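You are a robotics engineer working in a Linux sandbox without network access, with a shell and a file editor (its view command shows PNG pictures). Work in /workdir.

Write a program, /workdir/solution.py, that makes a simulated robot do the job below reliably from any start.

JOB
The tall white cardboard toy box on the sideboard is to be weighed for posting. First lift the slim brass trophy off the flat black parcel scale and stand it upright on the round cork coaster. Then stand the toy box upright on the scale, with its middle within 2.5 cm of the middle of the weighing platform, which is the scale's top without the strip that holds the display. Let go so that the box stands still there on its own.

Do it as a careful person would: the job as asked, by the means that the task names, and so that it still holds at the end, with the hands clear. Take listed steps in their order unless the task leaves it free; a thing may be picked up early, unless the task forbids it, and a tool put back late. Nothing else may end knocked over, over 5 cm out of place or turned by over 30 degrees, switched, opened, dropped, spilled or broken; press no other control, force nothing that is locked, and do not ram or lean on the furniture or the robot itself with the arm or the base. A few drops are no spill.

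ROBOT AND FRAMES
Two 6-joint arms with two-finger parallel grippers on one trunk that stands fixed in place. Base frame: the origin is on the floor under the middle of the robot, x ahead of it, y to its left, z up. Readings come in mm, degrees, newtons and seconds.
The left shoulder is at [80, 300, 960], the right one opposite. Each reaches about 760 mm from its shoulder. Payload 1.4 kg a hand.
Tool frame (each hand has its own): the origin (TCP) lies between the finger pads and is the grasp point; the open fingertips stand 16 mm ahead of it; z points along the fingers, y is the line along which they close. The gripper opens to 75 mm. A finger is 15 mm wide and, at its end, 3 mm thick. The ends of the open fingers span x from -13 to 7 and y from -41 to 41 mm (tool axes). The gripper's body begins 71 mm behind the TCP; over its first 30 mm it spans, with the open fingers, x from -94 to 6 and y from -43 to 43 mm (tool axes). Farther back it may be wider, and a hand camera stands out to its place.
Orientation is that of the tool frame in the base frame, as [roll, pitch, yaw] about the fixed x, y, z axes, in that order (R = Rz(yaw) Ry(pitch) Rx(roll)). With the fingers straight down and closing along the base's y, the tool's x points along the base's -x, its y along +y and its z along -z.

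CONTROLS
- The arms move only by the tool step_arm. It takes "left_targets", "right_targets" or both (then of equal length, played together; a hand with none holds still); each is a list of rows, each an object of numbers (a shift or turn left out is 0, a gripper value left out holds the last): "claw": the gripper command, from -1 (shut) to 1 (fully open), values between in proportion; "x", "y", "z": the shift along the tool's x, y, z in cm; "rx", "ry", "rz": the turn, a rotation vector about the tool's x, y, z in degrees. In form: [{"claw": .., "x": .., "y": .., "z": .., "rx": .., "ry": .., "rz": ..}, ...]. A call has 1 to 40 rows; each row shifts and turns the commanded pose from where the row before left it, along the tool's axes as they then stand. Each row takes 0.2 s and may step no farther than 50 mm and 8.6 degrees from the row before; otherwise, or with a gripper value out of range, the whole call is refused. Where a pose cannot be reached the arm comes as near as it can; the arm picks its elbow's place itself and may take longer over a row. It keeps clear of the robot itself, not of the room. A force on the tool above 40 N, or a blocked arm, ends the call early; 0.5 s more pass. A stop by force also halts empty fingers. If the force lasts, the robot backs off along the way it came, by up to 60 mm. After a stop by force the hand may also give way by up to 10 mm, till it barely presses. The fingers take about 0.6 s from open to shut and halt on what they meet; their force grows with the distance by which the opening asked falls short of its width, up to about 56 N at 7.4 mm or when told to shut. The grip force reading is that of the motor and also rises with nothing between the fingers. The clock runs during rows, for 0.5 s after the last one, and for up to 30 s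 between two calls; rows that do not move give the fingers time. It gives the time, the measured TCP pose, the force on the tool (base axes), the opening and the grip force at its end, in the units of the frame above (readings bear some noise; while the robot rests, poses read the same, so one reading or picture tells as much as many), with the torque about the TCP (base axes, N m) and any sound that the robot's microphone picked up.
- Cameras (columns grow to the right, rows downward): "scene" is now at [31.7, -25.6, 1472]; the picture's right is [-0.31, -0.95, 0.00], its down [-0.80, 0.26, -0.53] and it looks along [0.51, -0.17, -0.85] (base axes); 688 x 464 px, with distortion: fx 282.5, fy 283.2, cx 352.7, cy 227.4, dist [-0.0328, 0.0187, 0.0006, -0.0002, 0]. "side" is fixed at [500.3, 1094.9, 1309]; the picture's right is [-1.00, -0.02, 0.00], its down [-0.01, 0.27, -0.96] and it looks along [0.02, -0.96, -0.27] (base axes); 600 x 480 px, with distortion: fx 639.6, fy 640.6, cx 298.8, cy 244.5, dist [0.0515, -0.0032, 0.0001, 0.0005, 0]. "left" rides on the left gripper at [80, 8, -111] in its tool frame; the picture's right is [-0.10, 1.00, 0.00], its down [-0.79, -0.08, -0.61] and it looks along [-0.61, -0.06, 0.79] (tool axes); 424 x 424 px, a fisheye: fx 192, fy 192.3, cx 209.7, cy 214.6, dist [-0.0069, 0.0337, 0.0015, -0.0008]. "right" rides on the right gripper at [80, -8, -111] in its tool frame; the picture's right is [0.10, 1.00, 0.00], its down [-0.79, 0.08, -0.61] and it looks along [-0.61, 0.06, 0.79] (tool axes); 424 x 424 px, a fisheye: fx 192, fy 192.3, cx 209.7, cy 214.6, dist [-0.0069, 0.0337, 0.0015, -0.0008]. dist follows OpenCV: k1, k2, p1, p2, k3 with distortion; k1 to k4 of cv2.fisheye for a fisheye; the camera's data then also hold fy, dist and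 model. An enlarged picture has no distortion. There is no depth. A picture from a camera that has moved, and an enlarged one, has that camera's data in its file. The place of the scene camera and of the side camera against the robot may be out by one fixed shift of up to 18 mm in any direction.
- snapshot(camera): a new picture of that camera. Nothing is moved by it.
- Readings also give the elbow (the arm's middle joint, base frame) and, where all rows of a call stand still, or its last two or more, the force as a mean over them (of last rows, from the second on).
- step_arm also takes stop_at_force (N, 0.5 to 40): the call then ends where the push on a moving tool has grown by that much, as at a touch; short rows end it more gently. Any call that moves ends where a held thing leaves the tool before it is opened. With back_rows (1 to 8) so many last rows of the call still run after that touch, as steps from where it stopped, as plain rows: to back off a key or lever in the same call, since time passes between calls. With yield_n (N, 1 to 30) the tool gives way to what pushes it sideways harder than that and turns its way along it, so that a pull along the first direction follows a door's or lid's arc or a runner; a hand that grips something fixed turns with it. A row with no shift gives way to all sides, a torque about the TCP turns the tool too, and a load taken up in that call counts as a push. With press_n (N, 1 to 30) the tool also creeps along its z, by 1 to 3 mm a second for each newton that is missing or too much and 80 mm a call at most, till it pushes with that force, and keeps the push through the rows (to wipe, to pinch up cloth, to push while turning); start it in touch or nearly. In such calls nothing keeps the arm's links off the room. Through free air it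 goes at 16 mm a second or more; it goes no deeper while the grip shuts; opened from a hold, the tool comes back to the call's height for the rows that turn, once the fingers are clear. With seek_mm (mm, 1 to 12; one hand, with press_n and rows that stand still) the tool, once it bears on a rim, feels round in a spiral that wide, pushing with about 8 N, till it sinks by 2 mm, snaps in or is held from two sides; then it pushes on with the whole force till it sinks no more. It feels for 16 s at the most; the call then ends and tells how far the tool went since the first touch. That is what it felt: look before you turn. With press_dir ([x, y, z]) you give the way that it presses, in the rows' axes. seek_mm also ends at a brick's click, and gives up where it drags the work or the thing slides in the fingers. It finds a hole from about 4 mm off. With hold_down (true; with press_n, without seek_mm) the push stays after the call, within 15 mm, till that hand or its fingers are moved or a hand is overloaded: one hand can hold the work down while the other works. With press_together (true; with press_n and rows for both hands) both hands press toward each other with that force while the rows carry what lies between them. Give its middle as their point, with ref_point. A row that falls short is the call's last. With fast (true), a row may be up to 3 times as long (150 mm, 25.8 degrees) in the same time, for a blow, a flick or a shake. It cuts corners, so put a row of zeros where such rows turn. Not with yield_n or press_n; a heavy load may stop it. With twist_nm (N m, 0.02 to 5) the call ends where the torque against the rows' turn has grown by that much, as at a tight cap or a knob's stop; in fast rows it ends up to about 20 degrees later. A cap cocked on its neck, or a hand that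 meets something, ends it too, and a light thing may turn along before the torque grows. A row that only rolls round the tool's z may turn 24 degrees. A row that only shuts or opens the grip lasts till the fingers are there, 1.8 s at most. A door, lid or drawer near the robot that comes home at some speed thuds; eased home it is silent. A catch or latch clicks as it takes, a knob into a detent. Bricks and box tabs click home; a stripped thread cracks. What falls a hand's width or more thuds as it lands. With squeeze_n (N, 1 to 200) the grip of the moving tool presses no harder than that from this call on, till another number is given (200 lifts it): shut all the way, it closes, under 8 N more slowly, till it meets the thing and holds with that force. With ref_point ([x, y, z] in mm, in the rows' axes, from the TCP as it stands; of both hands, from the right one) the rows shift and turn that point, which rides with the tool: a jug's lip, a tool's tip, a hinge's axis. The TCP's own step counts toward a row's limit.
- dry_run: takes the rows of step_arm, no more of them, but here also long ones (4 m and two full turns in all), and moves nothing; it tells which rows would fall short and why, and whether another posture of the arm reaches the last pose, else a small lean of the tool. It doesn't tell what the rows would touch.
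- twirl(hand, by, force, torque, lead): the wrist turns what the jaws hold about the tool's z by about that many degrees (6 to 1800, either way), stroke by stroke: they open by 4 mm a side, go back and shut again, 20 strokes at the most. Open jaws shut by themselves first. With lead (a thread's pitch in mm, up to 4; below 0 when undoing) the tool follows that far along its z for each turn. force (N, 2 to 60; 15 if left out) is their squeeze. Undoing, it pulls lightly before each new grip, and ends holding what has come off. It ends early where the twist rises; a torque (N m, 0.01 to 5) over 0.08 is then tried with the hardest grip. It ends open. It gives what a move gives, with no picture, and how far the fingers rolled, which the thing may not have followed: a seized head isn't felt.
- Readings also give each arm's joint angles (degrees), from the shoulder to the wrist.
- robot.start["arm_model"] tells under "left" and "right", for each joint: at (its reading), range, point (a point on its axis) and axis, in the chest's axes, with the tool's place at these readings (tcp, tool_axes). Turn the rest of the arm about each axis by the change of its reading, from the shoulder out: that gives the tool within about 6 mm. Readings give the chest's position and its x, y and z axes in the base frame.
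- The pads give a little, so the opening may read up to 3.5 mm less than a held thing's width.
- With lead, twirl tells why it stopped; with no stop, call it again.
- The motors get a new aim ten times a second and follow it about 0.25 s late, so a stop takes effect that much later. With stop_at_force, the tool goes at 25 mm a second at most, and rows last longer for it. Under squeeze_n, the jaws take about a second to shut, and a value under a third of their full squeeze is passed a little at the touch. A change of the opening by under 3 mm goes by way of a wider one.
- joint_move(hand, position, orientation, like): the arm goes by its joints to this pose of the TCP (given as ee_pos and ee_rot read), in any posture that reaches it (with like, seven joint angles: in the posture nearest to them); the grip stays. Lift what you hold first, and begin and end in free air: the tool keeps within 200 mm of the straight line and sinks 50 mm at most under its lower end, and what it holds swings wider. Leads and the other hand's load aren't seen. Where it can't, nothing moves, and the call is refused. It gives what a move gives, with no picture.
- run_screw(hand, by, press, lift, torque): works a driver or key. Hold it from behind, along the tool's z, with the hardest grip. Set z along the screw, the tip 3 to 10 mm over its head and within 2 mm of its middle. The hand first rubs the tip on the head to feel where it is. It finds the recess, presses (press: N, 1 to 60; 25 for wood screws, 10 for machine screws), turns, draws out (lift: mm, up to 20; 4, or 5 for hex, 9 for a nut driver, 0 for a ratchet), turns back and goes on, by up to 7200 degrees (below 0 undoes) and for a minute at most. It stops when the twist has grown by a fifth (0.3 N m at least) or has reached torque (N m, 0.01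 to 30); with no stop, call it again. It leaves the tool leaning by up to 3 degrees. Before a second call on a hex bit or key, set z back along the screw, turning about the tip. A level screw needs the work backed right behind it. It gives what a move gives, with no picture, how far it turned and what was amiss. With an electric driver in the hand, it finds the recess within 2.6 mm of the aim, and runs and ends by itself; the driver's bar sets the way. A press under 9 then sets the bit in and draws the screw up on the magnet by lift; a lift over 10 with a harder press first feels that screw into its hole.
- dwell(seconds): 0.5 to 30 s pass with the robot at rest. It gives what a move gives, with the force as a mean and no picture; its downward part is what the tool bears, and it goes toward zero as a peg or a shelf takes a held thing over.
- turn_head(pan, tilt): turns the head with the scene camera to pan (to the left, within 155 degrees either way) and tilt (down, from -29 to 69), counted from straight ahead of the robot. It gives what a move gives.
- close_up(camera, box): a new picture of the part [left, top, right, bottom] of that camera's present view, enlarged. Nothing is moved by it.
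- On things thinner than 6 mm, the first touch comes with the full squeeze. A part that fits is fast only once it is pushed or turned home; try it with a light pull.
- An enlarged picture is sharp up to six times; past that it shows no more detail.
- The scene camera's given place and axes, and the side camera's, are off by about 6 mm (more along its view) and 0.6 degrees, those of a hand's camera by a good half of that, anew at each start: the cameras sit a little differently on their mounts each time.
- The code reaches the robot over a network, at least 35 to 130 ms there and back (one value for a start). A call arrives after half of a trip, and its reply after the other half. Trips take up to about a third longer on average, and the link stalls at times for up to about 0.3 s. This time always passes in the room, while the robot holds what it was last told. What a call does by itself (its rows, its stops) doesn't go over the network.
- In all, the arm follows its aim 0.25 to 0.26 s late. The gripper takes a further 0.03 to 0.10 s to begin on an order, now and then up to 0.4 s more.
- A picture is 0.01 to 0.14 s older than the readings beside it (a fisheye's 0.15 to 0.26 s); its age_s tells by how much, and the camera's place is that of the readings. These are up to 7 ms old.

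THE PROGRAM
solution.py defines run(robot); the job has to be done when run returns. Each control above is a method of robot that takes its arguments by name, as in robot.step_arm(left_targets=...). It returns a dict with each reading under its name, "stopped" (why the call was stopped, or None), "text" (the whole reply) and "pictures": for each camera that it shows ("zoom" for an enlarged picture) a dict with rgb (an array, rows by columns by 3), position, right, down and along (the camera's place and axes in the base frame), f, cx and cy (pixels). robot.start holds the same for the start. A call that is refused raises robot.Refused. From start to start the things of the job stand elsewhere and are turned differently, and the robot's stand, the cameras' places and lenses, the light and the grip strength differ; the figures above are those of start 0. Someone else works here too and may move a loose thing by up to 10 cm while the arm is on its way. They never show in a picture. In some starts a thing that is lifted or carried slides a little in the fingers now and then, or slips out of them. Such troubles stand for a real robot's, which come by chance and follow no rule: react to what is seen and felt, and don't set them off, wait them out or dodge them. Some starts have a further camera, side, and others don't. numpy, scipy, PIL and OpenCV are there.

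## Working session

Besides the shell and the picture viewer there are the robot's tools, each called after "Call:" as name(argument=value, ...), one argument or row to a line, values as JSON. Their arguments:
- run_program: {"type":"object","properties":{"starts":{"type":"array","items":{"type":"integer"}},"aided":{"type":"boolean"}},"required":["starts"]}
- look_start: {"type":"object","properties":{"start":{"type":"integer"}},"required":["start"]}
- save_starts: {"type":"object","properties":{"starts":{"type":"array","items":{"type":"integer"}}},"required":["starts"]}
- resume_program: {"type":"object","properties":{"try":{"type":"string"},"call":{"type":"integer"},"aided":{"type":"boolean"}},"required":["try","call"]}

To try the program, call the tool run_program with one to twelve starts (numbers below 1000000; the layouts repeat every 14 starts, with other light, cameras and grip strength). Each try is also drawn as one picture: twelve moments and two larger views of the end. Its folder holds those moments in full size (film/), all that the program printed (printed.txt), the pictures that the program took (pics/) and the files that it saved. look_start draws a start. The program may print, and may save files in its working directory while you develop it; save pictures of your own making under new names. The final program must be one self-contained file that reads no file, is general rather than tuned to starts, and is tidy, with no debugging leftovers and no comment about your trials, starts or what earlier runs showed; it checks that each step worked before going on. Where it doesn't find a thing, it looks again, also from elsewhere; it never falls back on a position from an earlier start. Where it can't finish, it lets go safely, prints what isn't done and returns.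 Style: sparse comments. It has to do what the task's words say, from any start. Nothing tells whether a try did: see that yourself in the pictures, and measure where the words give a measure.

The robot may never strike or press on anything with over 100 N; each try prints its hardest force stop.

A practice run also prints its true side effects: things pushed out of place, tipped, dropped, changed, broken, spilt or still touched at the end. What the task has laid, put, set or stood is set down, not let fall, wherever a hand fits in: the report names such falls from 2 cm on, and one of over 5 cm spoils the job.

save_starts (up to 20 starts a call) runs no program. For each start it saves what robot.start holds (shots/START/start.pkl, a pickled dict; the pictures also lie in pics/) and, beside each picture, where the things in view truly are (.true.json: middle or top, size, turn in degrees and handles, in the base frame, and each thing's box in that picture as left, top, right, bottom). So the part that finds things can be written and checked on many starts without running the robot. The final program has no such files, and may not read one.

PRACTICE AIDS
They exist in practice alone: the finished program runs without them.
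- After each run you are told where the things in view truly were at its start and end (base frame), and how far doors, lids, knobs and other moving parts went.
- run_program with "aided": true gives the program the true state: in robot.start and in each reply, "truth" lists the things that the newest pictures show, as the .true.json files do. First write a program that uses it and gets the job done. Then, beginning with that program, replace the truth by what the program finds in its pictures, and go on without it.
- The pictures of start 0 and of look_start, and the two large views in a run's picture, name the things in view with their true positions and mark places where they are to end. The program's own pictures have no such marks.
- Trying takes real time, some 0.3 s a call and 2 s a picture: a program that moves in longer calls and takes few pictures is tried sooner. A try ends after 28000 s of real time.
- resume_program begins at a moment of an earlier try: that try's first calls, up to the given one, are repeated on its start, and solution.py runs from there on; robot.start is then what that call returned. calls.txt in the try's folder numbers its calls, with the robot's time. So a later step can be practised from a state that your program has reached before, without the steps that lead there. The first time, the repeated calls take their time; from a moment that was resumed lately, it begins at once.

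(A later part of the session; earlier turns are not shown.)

```bash
cd /workdir && ls dev dev/src && wc -l solution.py dev/src/* && cat dev/build.sh && cat solution.py | sed -n 1,420p
```

```text
dev:
build.sh
f1.py
f2.py
f3.py
h_false.py
h_mover.py
h_reach.py
h_shuffle.py
kin.py
m1.png
m2.png
m3.png
marg.py
mont.py
moved.py
old
rec.py
rect.py
replay.py
short.sh
src
stats.py
sub.py
sum.sh
summ.py
t.png
t1.py
t2.png
t2.py
t3.py
tilefiles.py
util.py

dev/src:
a_vision.py
b_body.py
c_arm.py
d_eyes.py
e_job.py
 1083 solution.py
  478 dev/src/a_vision.py
   20 dev/src/b_body.py
  173 dev/src/c_arm.py
  164 dev/src/d_eyes.py
  259 dev/src/e_job.py
 2177 total
cd /workdir
if [ "$1" = final ]; then cat dev/src/*.py | grep -v '^ *trace(' > solution.py; else cat dev/src/*.py dev/rec.py > solution.py; fi
python3 -c "compile(open('solution.py').read(),'s','exec')"; wc -l solution.py
"""Stand the trophy on the coaster, then the toy box on the parcel scale.

Things are found by fitting their outlines to pictures. The head camera tells where they stand
relative to each other, the hand camera where a thing is relative to the fingers.
Units are mm and degrees. A pose is a 4x4 matrix; a thing's origin is the middle of its foot.
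"""
import itertools

import cv2
import numpy as np
from scipy.spatial.transform import Rotation

UP = np.array([0.0, 0.0, 1.0])


# ---------------------------------------------------------------- geometry

def unit(v):
    return v / np.maximum(np.linalg.norm(v, axis=-1, keepdims=True), 1e-9)


def turn(rotvec):
    return Rotation.from_rotvec(rotvec, degrees=True).as_matrix()


def rotvec(matrix):
    return Rotation.from_matrix(matrix).as_rotvec(degrees=True)


def pose(position, rotation=np.eye(3)):
    m = np.eye(4)
    m[:3, :3], m[:3, 3] = rotation, position
    return m


def apply(m, points):
    return points @ m[:3, :3].T + m[:3, 3]


def nudge(m, delta, pivot=(0.0, 0.0, 0.0)):
    """Shift a pose by delta[:3] and turn it by delta[3:] (base axes) about a point of its own."""
    rotation = turn(delta[3:]) @ m[:3, :3]
    return pose(apply(m, np.asarray(pivot)) + delta[:3] - rotation @ pivot, rotation)


def difference(a, b):
    return np.r_[a[:3, 3] - b[:3, 3], rotvec(a[:3, :3] @ b[:3, :3].T)]


def wrap(degrees):
    return (degrees + 180) % 360 - 180


def heading(v):
    return np.degrees(np.arctan2(v[1], v[0]))


def angle(a, b):
    return np.degrees(np.arccos(np.clip(unit(a) @ unit(b), -1, 1)))


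def swing(a, b):
    """The shortest turn that takes direction a to direction b."""
    return turn(unit(np.cross(a, b)) * angle(a, b))


def lean(m):
    return angle(m[:3, 2], UP)


def upright(m):
    return pose(m[:3, 3], swing(m[:3, 2], UP) @ m[:3, :3])


def raised(m, height):
    return pose(m[:3, 3] + height * UP, m[:3, :3])


def at_height(m, z):
    return raised(m, z - m[2, 3])


def apart(a, b):
    """The level distance between two poses."""
    return np.linalg.norm(a[:2, 3] - b[:2, 3])


def span(half, step):
    count = int(half // step)
    return np.arange(-count, count + 1) * float(step)


def grid(*axes):
    return np.stack(np.meshgrid(*axes, indexing='ij'), -1).reshape(-1, len(axes))


# ---------------------------------------------------------------- shapes

def line(a, b, step=6.0):
    a, b = np.array(a, float), np.array(b, float)
    count = max(int(np.linalg.norm(b - a) / step), 1)
    t = (np.arange(count)[:, None] + 0.5) / count
    return np.c_[a + t * (b - a), np.tile(unit(b - a), (count, 1))]


def arc(centre, radius, start=0.0, end=360.0, step=6.0):
    count = max(int(np.radians(end - start) * radius / step), 1)
    a = np.radians(start + (end - start) * (np.arange(count) + 0.5) / count)
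    c, s = np.cos(a), np.sin(a)
    return np.c_[centre + radius * np.c_[c, s, 0 * a], -s, c, 0 * a]


def loop(corners, step=6.0):
    return np.vstack([line(a, b, step) for a, b in zip(corners, corners[1:] + corners[:1])])


class Shape:
    """edges(eye) gives rows of point and tangent. inner and outer are probes for the colour cue, which
    counts up to plain; enough is the share of the outline that a picture must bear out."""
    round, plain, enough = False, 0.8, 0.4

    def outline(self, eye):
        edges = self.edges(eye)
        rays = unit(eye - edges[:, :3])
        steps = np.r_[2:30:1.5, 30:220:5]
        hidden = self.solid(edges[:, None, :3] + steps[:, None] * rays[:, None]).any(1)
        return edges[~hidden]

    def solid(self, points):
        return np.zeros(points.shape[:-1], bool)

    def foot(self):
        x, y = self.half
        return (arc(np.zeros(3), x) if self.round else loop([(x, y, 0), (-x, y, 0), (-x, -y, 0), (x, -y, 0)]))[:, :3]


class Coaster(Shape):
    name, cue, round, enough = 'coaster', 'warm', True, 0.5
    radius, height, half = 49.5, 6.0, (50.0, 50.0)
    middle = np.array([0.0, 0.0, height])
    seat = middle
    inner = np.vstack([arc(middle, 20, step=15), arc(middle, 40, step=15)])[:, :3]
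    outer = arc(middle, 63, step=15)[:, :3]

    def edges(self, eye):
        facing = heading(eye)
        return np.vstack([arc(self.middle, self.radius, facing + 90, facing + 270, 4),
                          arc(np.zeros(3), self.radius, facing - 80, facing + 80, 4)])


class Scale(Shape):
    """The display strip lies toward -x; seat is the middle of the platform without it."""
    name, cue, enough = 'scale', 'light', 0.48
    height, half = 18.0, (110.0, 85.0)
    middle = np.array([0.0, 0.0, height])
    seat = np.array([18.0, 0.0, height])
    inner = grid([-92.0, -76.0], [-26.0, -13.0, 0.0, 13.0, 26.0], [height])
    outer = np.vstack([grid([-104.0, -62.0], [-36.0, -18.0, 0.0, 18.0, 36.0], [height]),
                       grid([-92.0, -76.0], [-39.0, 39.0], [height])])

    def edges(self, eye):
        x, y, r, z = 109.0, 84.0, 20.0, self.height
        parts = [loop([(-96, -30, z), (-72, -30, z), (-72, 30, z), (-96, 30, z)], 3)]
        for s in (1, -1):
            parts += [line((s * x, r - y, z), (s * x, y - r, z)), line((r - x, s * y, z), (x - r, s * y, z))]
        for k, (sx, sy) in enumerate([(1, 1), (-1, 1), (-1, -1), (1, -1)]):
            parts.append(arc(np.array([sx * (x - r), sy * (y - r), z]), r, 90 * k, 90 * k + 90))
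        return np.vstack(parts)


class Trophy(Shape):
    """A body of revolution, taken by the ball at its top."""
    name, cue, round = 'trophy', 'warm', True
    height, half = 194.0, (30.0, 30.0)
    hold, slide, pitches = np.array([8.0, 0.0, 154.0]), 13.0, (20.0, 12.0)
    squeeze, widths, stride = 40.0, (35.0, 46.0), 130.0
    middle = np.array([0.0, 0.0, 110.0])
    levels = np.array([0, 30, 33, 50.5, 80, 95, 109, 148, 157, 173, 188.5, 194])
    radii = np.array([30, 30, 21, 6.5, 5.5, 12, 5, 5, 16, 21, 12, 0])
    inner = np.vstack([grid([0.0], [0.0], np.arange(40.0, 190, 10)), grid([0.0], [-11.0, 11.0], [36.0, 166.0, 178.0])])
    outer = np.vstack([grid([0.0], [-20.0, 20.0], np.arange(80.0, 135, 10)),
                       grid([0.0], [-31.0, 31.0], [160.0, 175.0, 190.0])])

    def solid(self, points):
        radius = np.interp(points[..., 2], self.levels, self.radii, left=0, right=0)
        return np.hypot(points[..., 0], points[..., 1]) < radius - 0.3

    def edges(self, eye):
        facing, distance = np.arctan2(eye[1], eye[0]), np.hypot(eye[0], eye[1])
        parts, limits = [], []
        for z0, z1, r0, r1 in zip(self.levels, self.levels[1:], self.radii, self.radii[1:]):
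            cosine = (r0 + (r1 - r0) / (z1 - z0) * (eye[2] - z0)) / distance
            limits.append(np.arccos(np.clip(cosine, -1, 1)))
            if abs(cosine) < 1:
                for a in (facing + limits[-1], facing - limits[-1]):
                    c, s = np.cos(a), np.sin(a)
                    parts.append(line((r0 * c, r0 * s, z0), (r1 * c, r1 * s, z1), 4))
        for z, r, below, above in zip(self.levels, self.radii, [0.0] + limits, limits):
            if r > 10:
                low, high = np.degrees(sorted([below, above]))
                low = 0.0 if z < 40 else low
                if high - low > 5:
                    middle = np.degrees(facing)
                    parts += [arc(z * UP, r, middle + a, middle + b, 4) for a, b in ((low, high), (-high, -low))]
        return np.vstack(parts)


class Box(Shape):
    """The long side runs along x; the hang tab stands on the +y face."""
    name, cue, plain, enough = 'toy box', 'light', 0.25, 0.48
    length, width, height, tab = 142.0, 52.0, 220.0, 26.0
    half = (length / 2, width / 2)
    hold, slide, pitches = np.array([-25.0, 0.0, 145.0]), 45.0, (8.0, 12.0)
    squeeze, widths, stride = 20.0, (45.0, 58.0), 50.0
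    middle = np.array([0.0, 0.0, height / 2])
    inner = grid([-55.0, 0.0, 55.0], [-15.0, 15.0], [15.0, 40.0])
    outer = np.vstack([grid([-85.0, 85.0], [-30.0, 0.0, 30.0], [0.0]),
                       grid([-60.0, -20.0, 20.0, 60.0], [-42.0, 42.0], [0.0])])

    def solid(self, points):
        half = np.array([self.length, self.width, self.height]) / 2
        return (np.abs(points - self.middle) < half - 0.05).all(-1)

    def edges(self, eye):
        x, y, z = self.length / 2, self.width / 2, self.height
        corners = [(x, y), (-x, y), (-x, -y), (x, -y)]
        parts = [loop([c + (level,) for c in corners], 5) for level in (0, z)]
        parts += [line(c + (0,), c + (z,), 7) for c in corners]
        tab = [(10 - x, y, z), (10 - x, y, z + self.tab), (x - 10, y, z + self.tab), (x - 10, y, z)]
        return np.vstack(parts + [line(a, b, 7) for a, b in zip(tab, tab[1:])])


class Fingers(Shape):
    """The silhouette of the open fingers as their own hand's camera sees it, in the tool frame."""
    name, cue, plain = 'fingers', 'light', 0.0
    middle = np.array([0.0, 0.0, -15.0])
    inner = outer = middle[None]
    strokes = np.array([[(8, 39.5, 7), (8, 43.2, -12)], [(8, 43.6, -14), (8, 55.8, -45)],
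                        [(-8, 37.5, 10), (-30, 37.5, -19)]])

    def edges(self, eye):
        return np.vstack([line(a, b, 1.5) for side in (1, -1) for a, b in self.strokes * [1, side, 1]])


COASTER, SCALE, TROPHY, BOX, FINGERS = Coaster(), Scale(), Trophy(), Box(), Fingers()
FLAT, TALL = (COASTER, SCALE), (TROPHY, BOX)


# ---------------------------------------------------------------- pictures

def sample(image, uv):
    flat = uv.reshape(-1, 2).astype(np.float32)
    padded = np.pad(flat, ((0, -len(flat) % 512), (0, 0))).reshape(-1, 512, 2)
    values = cv2.remap(image, padded, None, cv2.INTER_LINEAR)
    return values.reshape(-1, *image.shape[2:])[:len(flat)].reshape(uv.shape[:-1] + image.shape[2:])


def blur(image, sigma):
    return cv2.GaussianBlur(image, (0, 0), sigma)


def camera_pose(picture):
    axes = Rotation.from_matrix([picture['right'], picture['down'], picture['along']]).as_matrix()
    return pose(picture['position'], axes.T)


class View:
    """One picture with its camera. hides(eye, rays) tells which rays end on the robot."""

    def __init__(self, picture, hides=None, camera=None):
        camera = camera_pose(picture) if camera is None else camera
        self.eye, self.axes = camera[:3, 3], camera[:3, :3].T
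        self.focal = np.array([picture['f'], picture.get('fy', picture['f'])])
        self.centre = np.array([picture['cx'], picture['cy']])
        self.fisheye = picture.get('model') == 'fisheye'
        self.dist = np.r_[picture.get('dist', []), np.zeros(5)][:5]
        self.rgb = np.asarray(picture['rgb'], np.float32)[..., :3]
        self.size = np.array(self.rgb.shape[1::-1])
        self.log = np.log(blur(self.rgb, 0.7) + 14)
        self.free = self.free_pixels(hides)
        self.maps = {}

    def project(self, points):
        d = (points - self.eye) @ self.axes.T
        k = self.dist
        if self.fisheye:
            r = np.maximum(np.hypot(d[..., 0], d[..., 1]), 1e-6)
            t = np.minimum(np.arctan2(r, d[..., 2]), 1.6)
            q = t * t
            xy = d[..., :2] * (t * (1 + q * (k[0] + q * (k[1] + q * (k[2] + q * k[3])))) / r)[..., None]
        else:
            xy = d[..., :2] / np.maximum(d[..., 2:], 1.0)
            q = np.minimum((xy ** 2).sum(-1, keepdims=True), 3.0)
            xy = xy * (1 + q * (k[0] + q * (k[1] + q * k[4]))) + 2 * xy * (xy @ k[[3, 2]])[..., None] + q * k[[3, 2]]
        return self.centre + self.focal * xy

    def rays(self, uv):
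        camera = np.array([[self.focal[0], 0, self.centre[0]], [0, self.focal[1], self.centre[1]], [0, 0, 1]])
        uv = np.asarray(uv, float).reshape(-1, 1, 2)
        if self.fisheye:
            xy = cv2.fisheye.undistortPoints(uv, camera, self.dist[:4])
        else:
            xy = cv2.undistortPoints(uv, camera, self.dist)
        return unit(np.c_[xy[:, 0], np.ones(len(xy))]) @ self.axes

    def free_pixels(self, hides, cell=6):
        columns, rows = -(-self.size // cell)
        uv = grid(np.arange(rows), np.arange(columns))[:, ::-1] * cell + (cell - 1) / 2
        free = np.ones(len(uv), bool)
        if self.fisheye:
            free &= np.linalg.norm(uv - self.centre, axis=1) < 1.17 * self.focal[0]
        if hides:
            free[free] = ~hides(self.eye, self.rays(uv[free]))
        free = cv2.resize(free.reshape(rows, columns).astype(np.float32), None, fx=cell, fy=cell)
        free = free[:self.size[1], :self.size[0]].copy()
        free[:3], free[-3:], free[:, :3], free[:, -3:] = 0, 0, 0, 0
        return free

    def pixels_per_mm(self, point):
        return self.focal[0] / np.linalg.norm(point - self.eye)

    def normals(self, points, tangents):
        uv = self.project(points)
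        along = unit(self.project(points + 0.5 * tangents) - uv)
        return uv, np.stack([-along[..., 1], along[..., 0]], -1)

    def edge_map(self):
        """Edge directions as doubled angles, weak and strong edges counting nearly alike."""
        if 'edges' not in self.maps:
            sharp = self.log - blur(self.log, 3.0)
            gx, gy = (cv2.Sobel(sharp, cv2.CV_32F, *d, scale=1 / 8) for d in ((1, 0), (0, 1)))
            xx, yy, xy = (blur(product.mean(2), 0.8) for product in (gx * gx, gy * gy, gx * gy))
            self.maps['edges'] = np.dstack([xx - yy, 2 * xy]) * (self.free / (xx + yy + 0.008 ** 2))[..., None]
        return self.maps['edges']

    def cue_map(self, cue):
        if cue not in self.maps:
            r, g, b = cv2.split(blur(self.rgb, 1.0))
            if cue == 'warm':
                amount = np.clip(((r - b) / (r + b + 12) - 0.08) / 0.12, 0, 1)
                self.maps[cue] = amount * np.clip((g - b) / np.maximum(r - b, 1) / 0.12 - 1.5, 0, 1)
            else:
                self.maps[cue] = np.log(np.minimum(r, g) + 14)
        return self.maps[cue]

    def contrast(self, shape, rotation, positions):
        """How much more of the shape's cue lies inside it than around it, for each position."""
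        means = []
        for probes in (shape.inner, shape.outer):
            uv = self.project(positions[:, None] + probes @ rotation.T)
            free = sample(self.free, uv)
            means.append((sample(self.cue_map(shape.cue), uv) * free).sum(1) / np.maximum(free.sum(1), 1e-3))
            means.append(free.sum(1))
        return np.clip(means[0] - means[2], -0.8, 0.8) * (np.minimum(means[1], means[3]) > 1.5)


# ---------------------------------------------------------------- finding things

def face(shape, m, eye):
    """A round thing's pose, turned about its axis so that its x points at the eye."""
    if not shape.round:
        return m
    return m @ pose(np.zeros(3), turn(heading(apply(np.linalg.inv(m), eye)) * UP))


def unspun(shape, m, like):
    """A round thing's pose, with the turn about its axis taken from another pose."""
    return pose(m[:3, 3], swing(like[:3, 2], m[:3, 2]) @ like[:3, :3]) if shape.round else m


def agreement(edge_map, uv, normals):
    """1 where a clear picture edge has that normal, -1 where one runs across it."""
    nx, ny = normals.T
    return (sample(edge_map, uv) * np.c_[nx * nx - ny * ny, 2 * nx * ny]).sum(-1)


def distinct(shape, poses, spacing, count):
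    kept = []
    for m in poses:
        gaps = [difference(m, other) for other in kept]
        if all(np.linalg.norm(g[:3]) > spacing or (not shape.round and abs(g[5]) > 20) for g in gaps):
            kept.append(m)
            if len(kept) == count:
                break
    return kept


def search(view, shape, guesses, shifts, step, count=4, colour=0.4):
    """The best few distinct poses among all guesses moved by all shifts."""
    scale = view.pixels_per_mm(apply(guesses[0], shape.middle))
    softness = max(0.4 * step * scale, 0.6)
    edge_map = blur(view.edge_map(), softness) * np.hypot(1, softness / 2.5)
    tiles = np.unique(np.round(shifts / 160), axis=0, return_inverse=True)[1].ravel()
    found = []
    for guess, tile in itertools.product(guesses, range(tiles.max() + 1)):
        positions = guess[:3, 3] + shifts[tiles == tile]
        m = face(shape, pose(positions.mean(0), guess[:3, :3]), view.eye)
        rotation = m[:3, :3]
        edges = shape.outline(apply(np.linalg.inv(m), view.eye))[::2]
        points = edges[:, :3] @ rotation.T
        normals = view.normals(points + m[:3, 3], edges[:, 3:] @ rotation.T)[1]
        score = agreement(edge_map, view.project(positions[:, None] + points), normals).mean(1)
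        score += colour * np.minimum(view.contrast(shape, rotation, positions), shape.plain)
        found += [(score[k], pose(positions[k], rotation)) for k in np.argsort(-score)[:12]]
    return distinct(shape, [m for _, m in sorted(found, key=lambda f: -f[0])], 2.5 * step, count)


def match_edges(view, uv, normals, reach):
    """The offset along each normal of the likeliest picture edge, and how clear that edge is."""
    offsets = np.arange(-reach - 3, reach + 4.0)
    along = normals[:, ::-1] * [1, -1]
    across = uv[:, None] + offsets[:, None] * normals[:, None]
    profile = sample(view.log, across[:, :, None] + span(2, 1)[:, None] * along[:, None, None]).mean(2)
    slope = (profile[:, 2:] - profile[:, :-2]) / 2
    slope = slope[:, 1:-1] - 0.6 * np.median(slope, axis=1, keepdims=True)
    strength = np.sqrt((slope ** 2).mean(2))
    left, middle, right = strength[:, :-2], strength[:, 1:-1], strength[:, 2:]
    peak = (middle >= left) & (middle >= right)
    offsets = offsets[3:-3]
    merit = peak * np.sqrt(middle) * np.exp(-0.5 * (offsets / reach) ** 2)
```

```bash
cd /workdir && sed -n 420,680p solution.py
```

```text
    merit = peak * np.sqrt(middle) * np.exp(-0.5 * (offsets / reach) ** 2)
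    rows, k = np.arange(len(uv)), merit.argmax(1)
    a, b, c = left[rows, k], middle[rows, k], right[rows, k]
    fine = np.clip(0.5 * (c - a) / np.maximum(2 * b - a - c, 1e-6), -0.5, 0.5)
    found = offsets[k] + fine
    clear = np.clip(agreement(view.edge_map(), uv + found[:, None] * normals, normals) * 1.4 - 0.3, 0, 1)
    return found, peak[rows, k] * clear


class Sighting:
    """A fitted pose. support is the share of the unhidden outline that lies on picture edges,
    weakest that share for the least supported direction, seen the share that is unhidden."""

    def __init__(self, m, support=0.0, weakest=0.0, seen=0.0, contrast=0.0):
        self.pose, self.support, self.weakest, self.seen, self.contrast = m, support, weakest, seen, contrast

    def merit(self):
        return self.support * np.sqrt(self.seen) + 0.3 * self.contrast

    def shows(self, shape):
        return self.support > shape.enough and self.seen > 0.15

    def pins_down(self, shape):
        return self.shows(shape) and self.weakest > 0.3


def refine(view, shape, start, sigma, reach, prior=None):
    """Fit the outline to the picture's edges; sigma (shift, turn) bounds the change from the prior."""
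    prior = start if prior is None else prior
    stiffness = np.asarray(sigma, float) ** -2
    centre = pose(shape.middle)
    delta = difference(start @ centre, prior @ centre)
    reach = max(reach * view.pixels_per_mm(apply(start, shape.middle)), 3)
    for radius in np.round(np.r_[np.geomspace(reach, 2, 7), 2]):
        m = nudge(prior, delta, shape.middle)
        edges = shape.outline(apply(np.linalg.inv(m), view.eye))
        uv, normals = view.normals(apply(m, edges[:, :3]), edges[:, 3:] @ m[:3, :3].T)
        free = sample(view.free, uv) > 0.9
        if free.sum() < 12:
            return Sighting(m)
        points, uv, normals = edges[free, :3], uv[free], normals[free]
        offsets, clear = match_edges(view, uv, normals, radius)
        moved = [view.project(apply(nudge(prior, delta + 0.1 * e, shape.middle), points)) for e in np.eye(6)]
        jacobian = np.stack([((other - uv) * normals).sum(1) / 0.1 for other in moved], 1)
        change, errors = np.zeros(6), offsets
        for softness in (0.8, 0.5, 0.35):
            weighted = jacobian.T * clear / (1 + (errors / (softness * radius)) ** 2) ** 2 * 0.2
            change = np.linalg.solve(weighted @ jacobian + np.diag(stiffness), weighted @ offsets - stiffness * delta)
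            errors = offsets - jacobian @ change
        delta = delta + change
    m = nudge(prior, delta, shape.middle)
    contrast = view.contrast(shape, face(shape, m, view.eye)[:3, :3], m[None, :3, 3])[0]
    fit = clear * np.exp(-0.5 * errors ** 2)
    by_direction = np.linalg.solve(normals.T @ normals + 0.01 * np.eye(2), normals.T * fit @ normals)
    return Sighting(m, fit.mean(), np.linalg.eigvals(by_direction).real.min(), free.mean(), min(contrast, shape.plain))


def best_fit(view, shape, starts, sigma, reach, prior=None):
    return max((refine(view, shape, m, sigma, reach, prior) for m in starts), key=Sighting.merit)


# ---------------------------------------------------------------- the robot's own body

def hand_solid(q, width, margin):
    """Which points (tool frame) lie in the fingers, the gripper's body or the wrist."""
    x, y, z = q[..., 0], np.abs(q[..., 1]), q[..., 2]
    back = 16 - z
    finger = ((back > -margin) & (back < 87) & (x < 7 + margin) & (x > np.maximum(-13 - 1.2 * back, -94) - margin)
              & (y > width / 2 - margin) & (y < width / 2 + 3 + 0.4 * back + margin))
    body = (z < margin - 69) & (z > -105 - margin) & (x > -94 - margin) & (x < 8 + margin) & (y < 70 + margin)
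    wrist = (z < -100) & (z > -270) & (x > -120 - margin) & (x < margin - 10) & (y < 38 + margin)
    return finger | body | wrist


def near_link(eye, rays, a, b, radius):
    """Which rays pass within radius of the link from a to b."""
    points = np.linspace(a, b, 12) - eye
    depth = rays @ points.T
    return ((depth > 0) & ((points ** 2).sum(1) - depth ** 2 < radius ** 2)).any(1)


# ---------------------------------------------------------------- the arms

class Trouble(Exception):
    """A step did not work; the attempt is given up."""


def tool(azimuth, pitch):
    """The tool's axes with the fingers pointing along azimuth, pitch below level, closing level."""
    return turn(azimuth * UP) @ turn([0.0, 90.0 + pitch, 0.0])


def backed(m, distance):
    """The pose moved back, level, against the way the fingers point."""
    return pose(m[:3, 3] - distance * unit(m[:3, 2] * [1, 1, 0]), m[:3, :3])


def between(a, b, step, turn_step=8.0):
    d = difference(b, a)
    count = int(np.ceil(max(np.linalg.norm(d[:3]) / step, np.linalg.norm(d[3:]) / turn_step, 1)))
    return [nudge(a, d * k / count) for k in range(1, count + 1)]


def rows_through(poses):
    rows = []
    for a, b in zip(poses, poses[1:]):
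        d = np.linalg.inv(a) @ b
        rows.append(dict(zip(('x', 'y', 'z', 'rx', 'ry', 'rz'), np.r_[d[:3, 3] / 10, rotvec(d[:3, :3])].tolist())))
    return rows


class Arm:
    """One arm, steered in the head camera's frame.

    offset and skew take the reading to the true hand; bias is how far the command must lead the reading.
    """

    def __init__(self, robot, side):
        self.robot, self.side = robot, side
        start = robot.start
        self.shoulder = np.array(start['chest position']) + start['arm_model'][side]['point'][0]
        self.take(start)
        self.mount = np.linalg.inv(self.reading) @ camera_pose(start['pictures'][side])
        self.mount_support = FINGERS.enough
        self.command = self.reading
        self.bias, self.offset, self.skew = np.zeros(6), np.zeros(3), np.eye(3)
        self.outward = np.sign(self.shoulder[1])
        self.load = self.grip = self.unloaded_bias = None

    def take(self, reply):
        axes = Rotation.from_euler('xyz', reply[self.side + '_ee_rot'], degrees=True).as_matrix()
        self.reading = pose(reply[self.side + '_ee_pos'], axes)
        self.width = reply[self.side + '_width']
        self.elbow = np.array(reply[self.side + '_elbow'])

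    @property
    def hand(self):
        return pose(self.reading[:3, 3] + self.offset, self.reading[:3, :3] @ self.skew)

    @property
    def held(self):
        return self.hand @ self.grip

    def correct(self, hand):
        self.offset = hand[:3, 3] - self.reading[:3, 3]
        self.skew = self.reading[:3, :3].T @ hand[:3, :3]

    def order(self, target):
        """The command under which the hand should come to rest at target."""
        return nudge(pose(target[:3, 3] - self.offset, target[:3, :3] @ self.skew.T), self.bias)

    def level_axes(self):
        """Rows: the level direction in which the fingers point, its left, and up."""
        forward = unit(self.hand[:3, 2] * [1, 1, 0])
        return np.array([forward, np.cross(UP, forward), UP])

    def radial(self, point):
        return heading(point - self.shoulder)

    def stretch(self, point):
        return np.linalg.norm((point - self.shoulder)[:2])

    def tucked(self, azimuth):
        """A pose drawn in toward the shoulder, clear of the furniture."""
        return pose(self.shoulder * [1, 1, 0] + turn(azimuth * UP) @ [285.0, 0.0, 1000.0], tool(azimuth, 25.0))

    def resting(self):
        return self.tucked(8 * self.outward)

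    def play(self, rows, **options):
        for k in range(0, len(rows), 40):
            reply = self.robot.step_arm(**{self.side + '_targets': rows[k:k + 40]}, **options)
            self.take(reply)
            if reply['stopped']:
                self.command, self.bias = self.reading, np.zeros(6)
            self.check_width()
            if reply['stopped']:
                raise Trouble(f'the {self.side} arm was stopped: {reply["stopped"]}')

    def check_width(self):
        shape = self.load
        if shape and not shape.widths[0] < self.width < shape.widths[1]:
            self.load = None
            raise Trouble(f'the {shape.name} is not between the fingers')

    def send(self, commands, step):
        path = [self.command]
        for command in commands:
            path += between(path[-1], command, step, min(8.0, step / 3))
        self.command = path[-1]
        self.play(rows_through(path) + [{'x': 0.0}])

    def move(self, *targets, step=30.0):
        self.send([self.order(t) for t in targets], step)

    def reach(self, target, step=20.0, within=2.5, tries=4):
        """Move to target and take up what the soft joints leave over."""
        for _ in range(tries):
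            self.move(target, step=step)
            miss = difference(target, self.hand)
            if np.linalg.norm(miss[:3]) < within and np.linalg.norm(miss[3:]) < within / 2:
                break
            bias = self.bias + 0.8 * miss
            if np.linalg.norm(bias[:3]) > 90 or np.linalg.norm(bias[3:]) > 18:
                raise Trouble(f'the {self.side} hand does not get where it is sent')
            self.bias = bias
        return np.linalg.norm(miss[:3])

    def can_follow(self, targets):
        path = [self.command] + [self.order(t) for t in targets]
        return 'fall short' not in self.robot.dry_run(**{self.side + '_targets': rows_through(path)})['text']

    def jaws(self, width, **options):
        self.play([{'claw': float(np.clip(width / 37.5 - 1, -1, 1))}, {'x': 0.0}, {'x': 0.0}], **options)

    def hides_nearby(self, eye, rays):
        local = np.linalg.inv(self.hand)
        points = apply(local, eye) + np.arange(56.0, 170, 4)[:, None] * (rays @ local[:3, :3].T)[:, None]
        return hand_solid(points, self.width, 1.5).any(1)

    def hides_from_afar(self, eye, rays):
        hand = self.hand
        wrist = apply(hand, np.array([-44.0, 0.0, -240.0]))
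        hidden = near_link(eye, rays, self.shoulder, self.elbow, 60) | near_link(eye, rays, self.elbow, wrist, 55)
        near = near_link(eye, rays, hand[:3, 3], wrist, 130) & ~hidden
        local = np.linalg.inv(hand)
        depths = np.linalg.norm(hand[:3, 3] - eye) + np.arange(-330.0, 60, 7)
        points = apply(local, eye) + depths[:, None] * (rays[near] @ local[:3, :3].T)[:, None]
        hidden[near] = hand_solid(points, self.width, 5.0).any(1)
        return hidden

    def calibrate(self, picture):
        """Find the camera's true place on the hand from the open fingers in its picture."""
        view = View(picture, camera=self.mount)
        starts = search(view, FINGERS, [np.eye(4)], grid(*[span(12, 2)] * 3), 2, count=3)
        best = best_fit(view, FINGERS, starts, [6, 6, 6, 0.3, 0.3, 0.3], 2.5, np.eye(4))
        if best.support > self.mount_support:
            self.mount, self.mount_support = np.linalg.inv(best.pose) @ self.mount, best.support

    def view(self):
        picture = self.robot.snapshot(camera=self.side)['pictures'][self.side]
        if self.width > 73 and self.mount_support < 0.85:
            self.calibrate(picture)
        return View(picture, self.hides_nearby, self.hand @ self.mount)

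    def glance(self):
        """A view of the sideboard from the resting hand, swung inward for it."""
        self.move(self.tucked(-30 * self.outward))
        view = self.view()
        self.move(self.resting())
        return view


# ---------------------------------------------------------------- the head camera

AREA = grid(np.arange(360.0, 830, 7), span(490, 7), [0.0])
GAZES = [(-8, 47), (-25, 42), (12, 42), (-8, 58)]
OVERHANG = 14.0
HOLD_SIGMA = [6, 6, 5, 2, 2, 3]
LEANS = [turn(a * UP) @ [tilt, 0.0, 0.0] for tilt in (5, 10, 15) for a in range(0, 360, 30)]
```

```bash
cd /workdir && sed -n 680,1083p solution.py
```

```text
def outside(shape, m, points):
    """The level distance of points from the thing's footprint; negative within it."""
    local = apply(np.linalg.inv(m), points)[..., :2]
    if shape.round:
        return np.linalg.norm(local, axis=-1) - shape.half[0]
    beyond = np.abs(local) - shape.half
    return np.linalg.norm(np.maximum(beyond, 0), axis=-1) + np.minimum(beyond.max(-1), 0)


def meets(shape, m, eye, rays):
    """Which rays pass through the thing."""
    middle = apply(m, shape.middle)
    met = near_link(eye, rays, m[:3, 3], apply(m, shape.height * UP), np.linalg.norm(shape.half) + 10)
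    local = np.linalg.inv(m)
    depths = np.linalg.norm(middle - eye) + span(140, 4)
    met[met] = shape.solid(apply(local, eye) + depths[:, None] * (rays[met] @ local[:3, :3].T)[:, None]).any(1)
    return met


class Head:
    """Keeps where each thing is, in the head camera's frame; level is the sideboard's top."""

    def __init__(self, robot, arms):
        self.robot, self.arms = robot, arms
        self.places = {}
        self.level = self.wide = None

    def gaze(self, pan, tilt):
        self.robot.turn_head(pan=pan, tilt=tilt)
        self.robot.dwell(seconds=0.5)
        self.wide = View(self.robot.snapshot(camera='scene')['pictures']['scene'])

    def hider(self, things=()):
        def hides(eye, rays):
            masks = [arm.hides_from_afar(eye, rays) for arm in self.arms]
            return np.any(masks + [meets(s, self.places[s], eye, rays) for s in things], axis=0)
        return hides

    def in_front_of(self, shape, m):
        def distance(s, place):
            return np.linalg.norm(apply(place, s.middle) - self.wide.eye)
        others = [s for s in TALL if s is not shape and s in self.places]
        return [s for s in others if distance(s, self.places[s]) < distance(shape, m)]

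    def close_up(self, points, things=()):
        uv = self.wide.project(points)
        low = np.clip(uv.min(0), 0, self.wide.size - 60)
        high = np.clip(uv.max(0), low + 60, self.wide.size)
        reply = self.robot.close_up(camera='scene', box=[int(v) for v in (*low, *high)])
        return View(reply['pictures']['zoom'], self.hider(things))

    def zoom(self, shape, m, around=35.0, below=10.0):
        corners = grid(*[(-h - around, h + around) for h in shape.half], (-below, shape.height + 35))
        return self.close_up(apply(m, corners), self.in_front_of(shape, m))

    def inspect(self, shape, guess, leaning=False):
        """The best fit of the standing thing near the guess, in a close-up."""
        view = self.zoom(shape, guess)
        guesses = [nudge(upright(guess), np.r_[0, 0, 0, tilt], shape.middle) for tilt in LEANS] if leaning else [guess]
        starts = search(view, shape, guesses, grid(span(30, 3), span(30, 3), [0.0]), 3, count=3)
        if leaning:
            best = best_fit(view, shape, starts, [15, 15, 4, 3, 3, 10], 5)
        else:
            sigma = [25, 25, 25 if self.level is None else 8, 0.7, 0.7, 10]
            best = best_fit(view, shape, starts, sigma, 5, face(shape, guess, view.eye))
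        return best

    def candidates(self, shape, area, arm=None):
        """The likeliest places within the area, as the head or that arm's camera shows them."""
        levels = np.arange(700.0, 1000, 45) if self.level is None else [self.level + 9 * (shape in TALL)]
        yaws = [0.0] if shape.round else np.arange(-90.0, 90, 12) if shape is BOX else np.arange(-180.0, 180, 9)
        low, high = area.min(0) - max(shape.half), area.max(0) + max(shape.half)
        corners = grid((low[0], high[0]), (low[1], high[1]), np.mean(levels) + np.array([0.0, shape.height]))
        view = arm.glance() if arm else self.close_up(corners)
        starts = search(view, shape, [pose(z * UP, turn(yaw * UP)) for z in levels for yaw in yaws], area, 7, count=12)
        if shape is BOX:
            starts += [m @ pose(np.zeros(3), turn(180 * UP)) for m in starts]
        sigma = [25, 25, 40 if self.level is None else 8, 0.1, 0.1, 10]
        fits = sorted((refine(view, shape, m, sigma, 10) for m in starts), key=Sighting.merit, reverse=True)
        return distinct(shape, [fit.pose for fit in fits], 15, 3)

    def sightings(self, shape, area, arms):
        if shape in self.places:
            yield self.inspect(shape, self.places[shape])
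        for arm in [None, *arms]:
            guesses = self.candidates(shape, area, arm)
            for leaning, guess in itertools.product([False, True] if shape in TALL else [False], guesses):
                yield self.inspect(shape, guess, leaning)

    def find(self, shape, area=AREA, arms=()):
        """Look for a standing thing where it was last seen, then all over the area, then from the arms."""
        for fit in self.sightings(shape, area, arms):
            if fit.pins_down(shape) and fit.seen > 0.3 and fit.contrast > 0.15:
                self.places[shape] = self.grounded(shape, fit.pose)
                return True
        return False

    def has_moved(self, shape):
        """Whether the thing's place is in plain view and the thing is no longer there."""
        place = self.places[shape]
        view = self.zoom(shape, place)
        fit = refine(view, shape, place, [6, 6, 6, 1, 1, 3], 5)
        return fit.seen > 0.45 and (not fit.pins_down(shape) or apart(self.grounded(shape, fit.pose), place) > 8)

    def follow(self, shape):
        """Renew the place of a thing that may have been moved a little."""
        near = np.linalg.norm(AREA[:, :2] - self.places[shape][:2, 3], axis=1) < 140
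        if self.has_moved(shape) and not self.find(shape, AREA[near]):
            raise Trouble(f'the {shape.name} is out of sight')

    def locate_held(self, shape, guess):
        """The best fit of a held thing, whose height and tilt are known, well around the guess."""
        view = self.zoom(shape, guess, around=80.0)
        starts = search(view, shape, [guess], grid(span(72, 4), span(72, 4), [0.0]), 4, colour=0)
        best = best_fit(view, shape, starts, HOLD_SIGMA, 6)
        return best

    def grounded(self, shape, m):
        """The pose slid along the line of sight onto whatever the thing stands on."""
        if lean(m) > 4:
            return m
        if self.level is None:
            self.level = m[2, 3]
        height = self.floor(m[:3, 3]) if shape in TALL else self.level
        sight = apply(m, shape.middle) - self.wide.eye
        return upright(pose(m[:3, 3] + sight * (height - m[2, 3]) / sight[2], m[:3, :3]))

    def survey(self):
        """Find all four things in one gaze; if one doesn't show, turn the head, at last ask the hands too."""
        looks = [(gaze, ()) for gaze in ([None] if self.wide else []) + GAZES] + [(GAZES[0], self.arms)]
        for gaze, arms in looks:
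            if gaze:
                self.gaze(*gaze)
            missing = next((shape for shape in FLAT + TALL if not self.find(shape, arms=arms)), None)
            if missing is None:
                return
        raise Trouble(f'cannot see the {missing.name} standing on the sideboard')

    def clearance(self, shape, m):
        """How far the thing, set down below m, would be from tipping on the rim of scale or coaster."""
        foot = apply(upright(m), shape.foot())
        depths = [outside(base, self.places[base], foot) for base in FLAT]
        return min(max(d.min(), OVERHANG - d.max()) for d in depths)

    def floor(self, point):
        return self.level + sum(s.height for s in FLAT if s in self.places and outside(s, self.places[s], point) < 0)

    def seat(self, base):
        return apply(self.places[base], base.seat)


# ---------------------------------------------------------------- the job

STEPS = ((TROPHY, COASTER), (BOX, SCALE))
TOLERANCE = 14.0
STANDOFF = 130.0
CARRY_CLEARANCE = 16.0
ATTEMPTS = 9
# Distance from the grasp, step of the move, tries to get there, slack of the look that follows.
APPROACH = ((STANDOFF, 20, 2, 15), (85, 20, 3, 12), (85, 20, 2, 9), (42, 12, 1, 9), (0, 12, 2, 9))
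HAND_POINTS = np.array([(0, side * y, z) for side in (1, -1)
                        for y, z in ((41, 16), (52, -30), (66, -65), (66, -100), (35, -150), (35, -200))], float)


class Plan:
    """Which arm takes a thing, and from which side (azimuth) and at which pitch."""

    def __init__(self, arm, shape, base, place, azimuth, pitch):
        self.arm, self.shape, self.base, self.azimuth, self.pitch = arm, shape, base, azimuth, pitch
        facing = pose(place[:3, 3], swing(UP, place[:3, 2]) @ turn(azimuth * UP))
        self.place = facing if shape.round else place
        self.grasp = facing @ pose(shape.hold, tool(0.0, pitch))
        self.standoff = backed(self.grasp, STANDOFF)
        self.gate = arm.tucked(arm.radial(self.standoff[:3, 3]))

    def placed(self, seat):
        """The thing's pose on seat, turned so that the hand comes straight from the shoulder."""
        return pose(seat, turn(wrap(self.arm.radial(seat) - self.azimuth) * UP) @ upright(self.place)[:3, :3])

    def release(self, seat):
        return self.placed(seat) @ np.linalg.inv(self.place) @ self.grasp

    def resembles(self, other):
        return ((self.arm, self.shape, self.pitch) == (other.arm, other.shape, other.pitch)
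                and abs(wrap(self.azimuth - other.azimuth)) < 12 and apart(self.place, other.place) < 8)


class Job:
    def __init__(self, robot):
        self.robot = robot
        self.arms = [Arm(robot, 'right'), Arm(robot, 'left')]
        self.head = Head(robot, self.arms)
        self.failed = []

    def get_ready(self):
        for arm in self.arms:
            drawn_back = raised(arm.hand, 15)
            drawn_back[0, 3] = min(drawn_back[0, 3], 290.0)
            arm.move(drawn_back, arm.resting())

    def options(self, shape, base):
        """Plans whose hand stays clear of the other tall thing, each with its cost and its stops."""
        place, seat = self.head.places[shape], self.head.seat(base)
        other = BOX if shape is TROPHY else TROPHY
        for arm, pitch in itertools.product(self.arms, shape.pitches):
            radial = arm.radial(place[:3, 3])
            stretch = arm.stretch(place[:3, 3]) + 0.2 * arm.stretch(seat)
            azimuths = radial + span(40, 5) if shape.round else heading(upright(place)[:3, 0]) + np.array([0.0, 180.0])
            for azimuth in azimuths:
                plan = Plan(arm, shape, base, place, wrap(azimuth), pitch)
                release, slant = plan.release(seat), abs(wrap(azimuth - radial))
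                stops = [plan.gate, plan.standoff, plan.grasp, release, backed(release, STANDOFF)]
                way = [m for a, b in zip(stops, stops[1:]) for m in between(a, b, 20)]
                gap = min(outside(other, self.head.places[other], apply(m, HAND_POINTS)).min() for m in way)
                awkward = 1.5 * slant + 10 * abs(pitch - shape.pitches[0]) + 90 * sum(map(plan.resembles, self.failed))
                if gap > 8 and slant < 80:
                    yield stretch + awkward - 6 * min(gap, 45), plan, stops

    def plan(self, shape, base):
        for _, plan, stops in sorted(self.options(shape, base), key=lambda option: option[0]):
            if plan.arm.can_follow(stops[:3] + [raised(m, 50) for m in stops[2:4]] + stops[3:]):
                return plan
        raise Trouble(f'no hand can take the {shape.name} to the {base.name}')

    def align(self, plan, slack):
        """Correct the hand's pose by where its camera shows the standing thing, within slack (mm)."""
        arm, shape, view = plan.arm, plan.shape, plan.arm.view()
        axes = arm.level_axes()
        step = 5 if slack > 20 else 3
        guesses = [nudge(plan.place, np.r_[0, 0, 0, roll * axes[0]], shape.middle) for roll in span(slack / 5, 3)]
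        shifts = grid(span(slack, 2 * step), span(slack, step), span(slack, step)) @ axes
        starts = search(view, shape, guesses, shifts, step)
        sigma = [slack / 2] * 3 + [max(slack / 10, 1.5)] * 3
        best = best_fit(view, shape, starts, sigma, 1.2 * step, face(shape, plan.place, view.eye))
        if not best.shows(shape):
            raise Trouble(f'the {shape.name} is not where the hand expects it')
        arm.correct(plan.place @ np.linalg.inv(unspun(shape, best.pose, plan.place)) @ arm.hand)
        if self.head.has_moved(shape):
            raise Trouble(f'the {shape.name} has been moved')

    def approach(self, plan):
        arm, shape = plan.arm, plan.shape
        arm.move(plan.gate, plan.standoff)
        self.align(plan, 45)
        for distance, step, tries, slack in APPROACH:
            arm.reach(backed(plan.grasp, distance), step=step, tries=tries)
            self.align(plan, slack)
        if arm.reach(plan.grasp, step=12, within=3.5, tries=6) > 7:
            raise Trouble(f'the fingers do not get round the {shape.name}')

    def grasp(self, plan):
        arm = plan.arm
        arm.jaws(0, squeeze_n=plan.shape.squeeze)
        arm.load, arm.grip, arm.unloaded_bias = plan.shape, np.linalg.inv(arm.hand) @ plan.place, arm.bias
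        arm.check_width()
        self.check_hold(arm)

    def check_hold(self, arm):
        """Renew how the thing sits in the fingers (hand camera) and where it is (head camera)."""
        shape, held, axes = arm.load, arm.held, arm.level_axes()
        views = arm.view(), self.head.zoom(shape, held, below=60.0)
        guesses = [nudge(held, np.r_[0, 0, 0, tilt * axes[1]], shape.hold) for tilt in span(20, 4)]
        drops = np.arange(-75.0, 20, 3)
        starts = ([held] + search(views[0], shape, guesses, grid(span(16, 4), [0.0], drops) @ axes, 3, 2, colour=0)
                  + search(views[1], shape, guesses, grid(span(8, 4), span(15, 3), drops) @ axes, 3, 3, colour=0))
        pairs = [[refine(view, shape, m, HOLD_SIGMA, 6) for view in views] for m in starts]
        evidence = [sum(fit.support * np.sqrt(fit.seen) for fit in pair) for pair in pairs]
        near, far = pairs[np.argmax(evidence) if max(evidence) > evidence[0] + 0.05 else 0]
        if near.shows(shape) and not far.pins_down(shape):
            far = self.head.locate_held(shape, near.pose)
        fits = ((near, near.shows(shape)), (far, far.pins_down(shape)))
        poses = [unspun(shape, fit.pose, held) for fit, good in fits if good]
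        if not poses:
            raise Trouble(f'the {shape.name} is not where it should be in the hand')
        arm.grip = np.linalg.inv(arm.hand) @ poses[0]
        arm.correct(poses[-1] @ np.linalg.inv(arm.grip))
        self.head.places[shape] = arm.held
        if np.linalg.inv(arm.grip)[2, 3] > shape.hold[2] + shape.slide:
            raise Trouble(f'the {shape.name} has slid too far in the fingers')

    def bring(self, arm, target, **options):
        """Bring the held thing to a pose."""
        arm.reach(target @ np.linalg.inv(arm.grip), **options)

    def goal(self, plan):
        return plan.placed(self.head.seat(plan.base))

    def carry_height(self):
        return self.head.level + SCALE.height + CARRY_CLEARANCE

    def next_stop(self, shape, at, goal):
        """The farthest point of the way within a stride, if possible not over a rim; the way draws in early."""
        way = between(at, goal, 8)
        for m in way:
            m[0, 3] = min(m[0, 3], max(goal[0, 3], at[0, 3] + 1.4 * (m[0, 3] - at[0, 3])))
        near = [m for m in way if apart(m, at) <= shape.stride]
        clear = [m for m in near if apart(m, at) > shape.stride / 2 and self.head.clearance(shape, m) > 6]
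        return goal if len(near) == len(way) else (clear or near)[-1]

    def carry(self, plan):
        """Take the thing, low and upright, to just above its seat, looking at both after each stretch."""
        arm, base, height = plan.arm, plan.base, self.carry_height()
        for _ in range(30):
            self.head.follow(base)
            at, goal = arm.held, self.goal(plan)
            above = at[2, 3] - goal[2, 3]
            if apart(at, goal) < 5 and above < 14 and lean(at) < 2.5:
                return
            if apart(at, goal) < 12 and above > 4:
                self.bring(arm, raised(goal, 9), step=6, tries=2)
            elif at[2, 3] < height - 7 or lean(at) > 5:
                self.bring(arm, at_height(upright(at), min(height, at[2, 3] + 20)), step=8, within=5, tries=3)
            else:
                stop = self.next_stop(plan.shape, at_height(at, height), at_height(goal, height))
                self.bring(arm, stop, step=12, within=5, tries=2)
            self.check_hold(arm)
        raise Trouble(f'the {plan.shape.name} does not come to rest over the {base.name}')

    def landing(self, plan):
        """The nearest level place for the held thing: its seat, or a spot on the way back."""
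        held = upright(plan.arm.held)
        start, goal = upright(plan.place), self.goal(plan)
        clear = [m for m in [held] + between(held, start, 8) if self.head.clearance(plan.shape, m) > 15]
        spots = [at_height(m, self.head.floor(m[:3, 3])) for m in clear] + [start, goal]
        return goal if apart(goal, held) < 30 else min(spots, key=lambda m: apart(m, held))

    def set_down(self, plan):
        """Lower the held thing until the hand stops sinking and no longer carries it."""
        arm, spot = plan.arm, self.landing(plan)
        if apart(arm.held, spot) > 12 or lean(arm.held) > 4:
            for stop in (upright(arm.held), spot):
                self.bring(arm, at_height(stop, self.carry_height()), step=10, within=5)
        hand = raised(spot, -3) @ np.linalg.inv(arm.grip)
        arm.move(hand, step=4)
        arm.bias = arm.unloaded_bias
        for _ in range(16):
            before = arm.hand[2, 3]
            arm.move(hand, step=4)
            if before - arm.hand[2, 3] < 1.5 and arm.hand[2, 3] - hand[2, 3] > 6:
                self.head.places[plan.shape] = spot
                return
            hand = raised(hand, -5)
        raise Trouble(f'the {plan.shape.name} finds no footing')

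    def let_go(self, arm):
        arm.load = None
        if arm.width < 70:
            arm.jaws(arm.width + 10)
            arm.jaws(75)

    def withdraw(self, arm):
        arm.bias = np.zeros(6)
        room = arm.stretch(arm.hand[:3, 3]) - 230
        arm.move(backed(arm.hand, np.clip(room, 0, STANDOFF)), step=15)
        arm.correct(arm.reading)
        arm.move(arm.tucked(arm.radial(arm.hand[:3, 3])), arm.resting())

    def transfer(self, shape, base):
        plan = self.plan(shape, base)
        arm = plan.arm
        if self.attempt(self.approach, plan) and self.attempt(self.grasp, plan):
            self.attempt(self.carry, plan)
        else:
            self.failed.append(plan)
        for _ in range(2):
            if not arm.load or self.attempt(self.set_down, plan):
                break
        for step in (self.let_go, self.withdraw):
            if not self.attempt(step, arm):
                self.attempt(step, arm)

    def attempt(self, step, *arguments):
        try:
            step(*arguments)
        except (Trouble, self.robot.Refused) as trouble:
            print(f'Trouble: {trouble}')
            return False
        return True

    def is_done(self, shape, base):
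        place = self.head.places[shape]
        return apart(place, pose(self.head.seat(base))) < TOLERANCE and lean(place) < 4

    def do(self):
        """Work until a look with the hands clear shows both steps done; gives those that are not."""
        self.attempt(self.get_ready)
        for _ in range(ATTEMPTS):
            if not self.attempt(self.head.survey):
                break
            left = [step for step in STEPS if not self.is_done(*step)]
            if not left:
                return []
            self.attempt(self.transfer, *left[0])
        return [step for step in STEPS if not (all(map(self.head.find, step)) and self.is_done(*step))]


def run(robot):
    left = Job(robot).do()
    for shape, base in left:
        print(f'Not done: the {shape.name} is not seen standing in the middle of the {base.name}.')
    if not left:
        print('Done: the trophy stands on the coaster and the toy box on the scale.')
```

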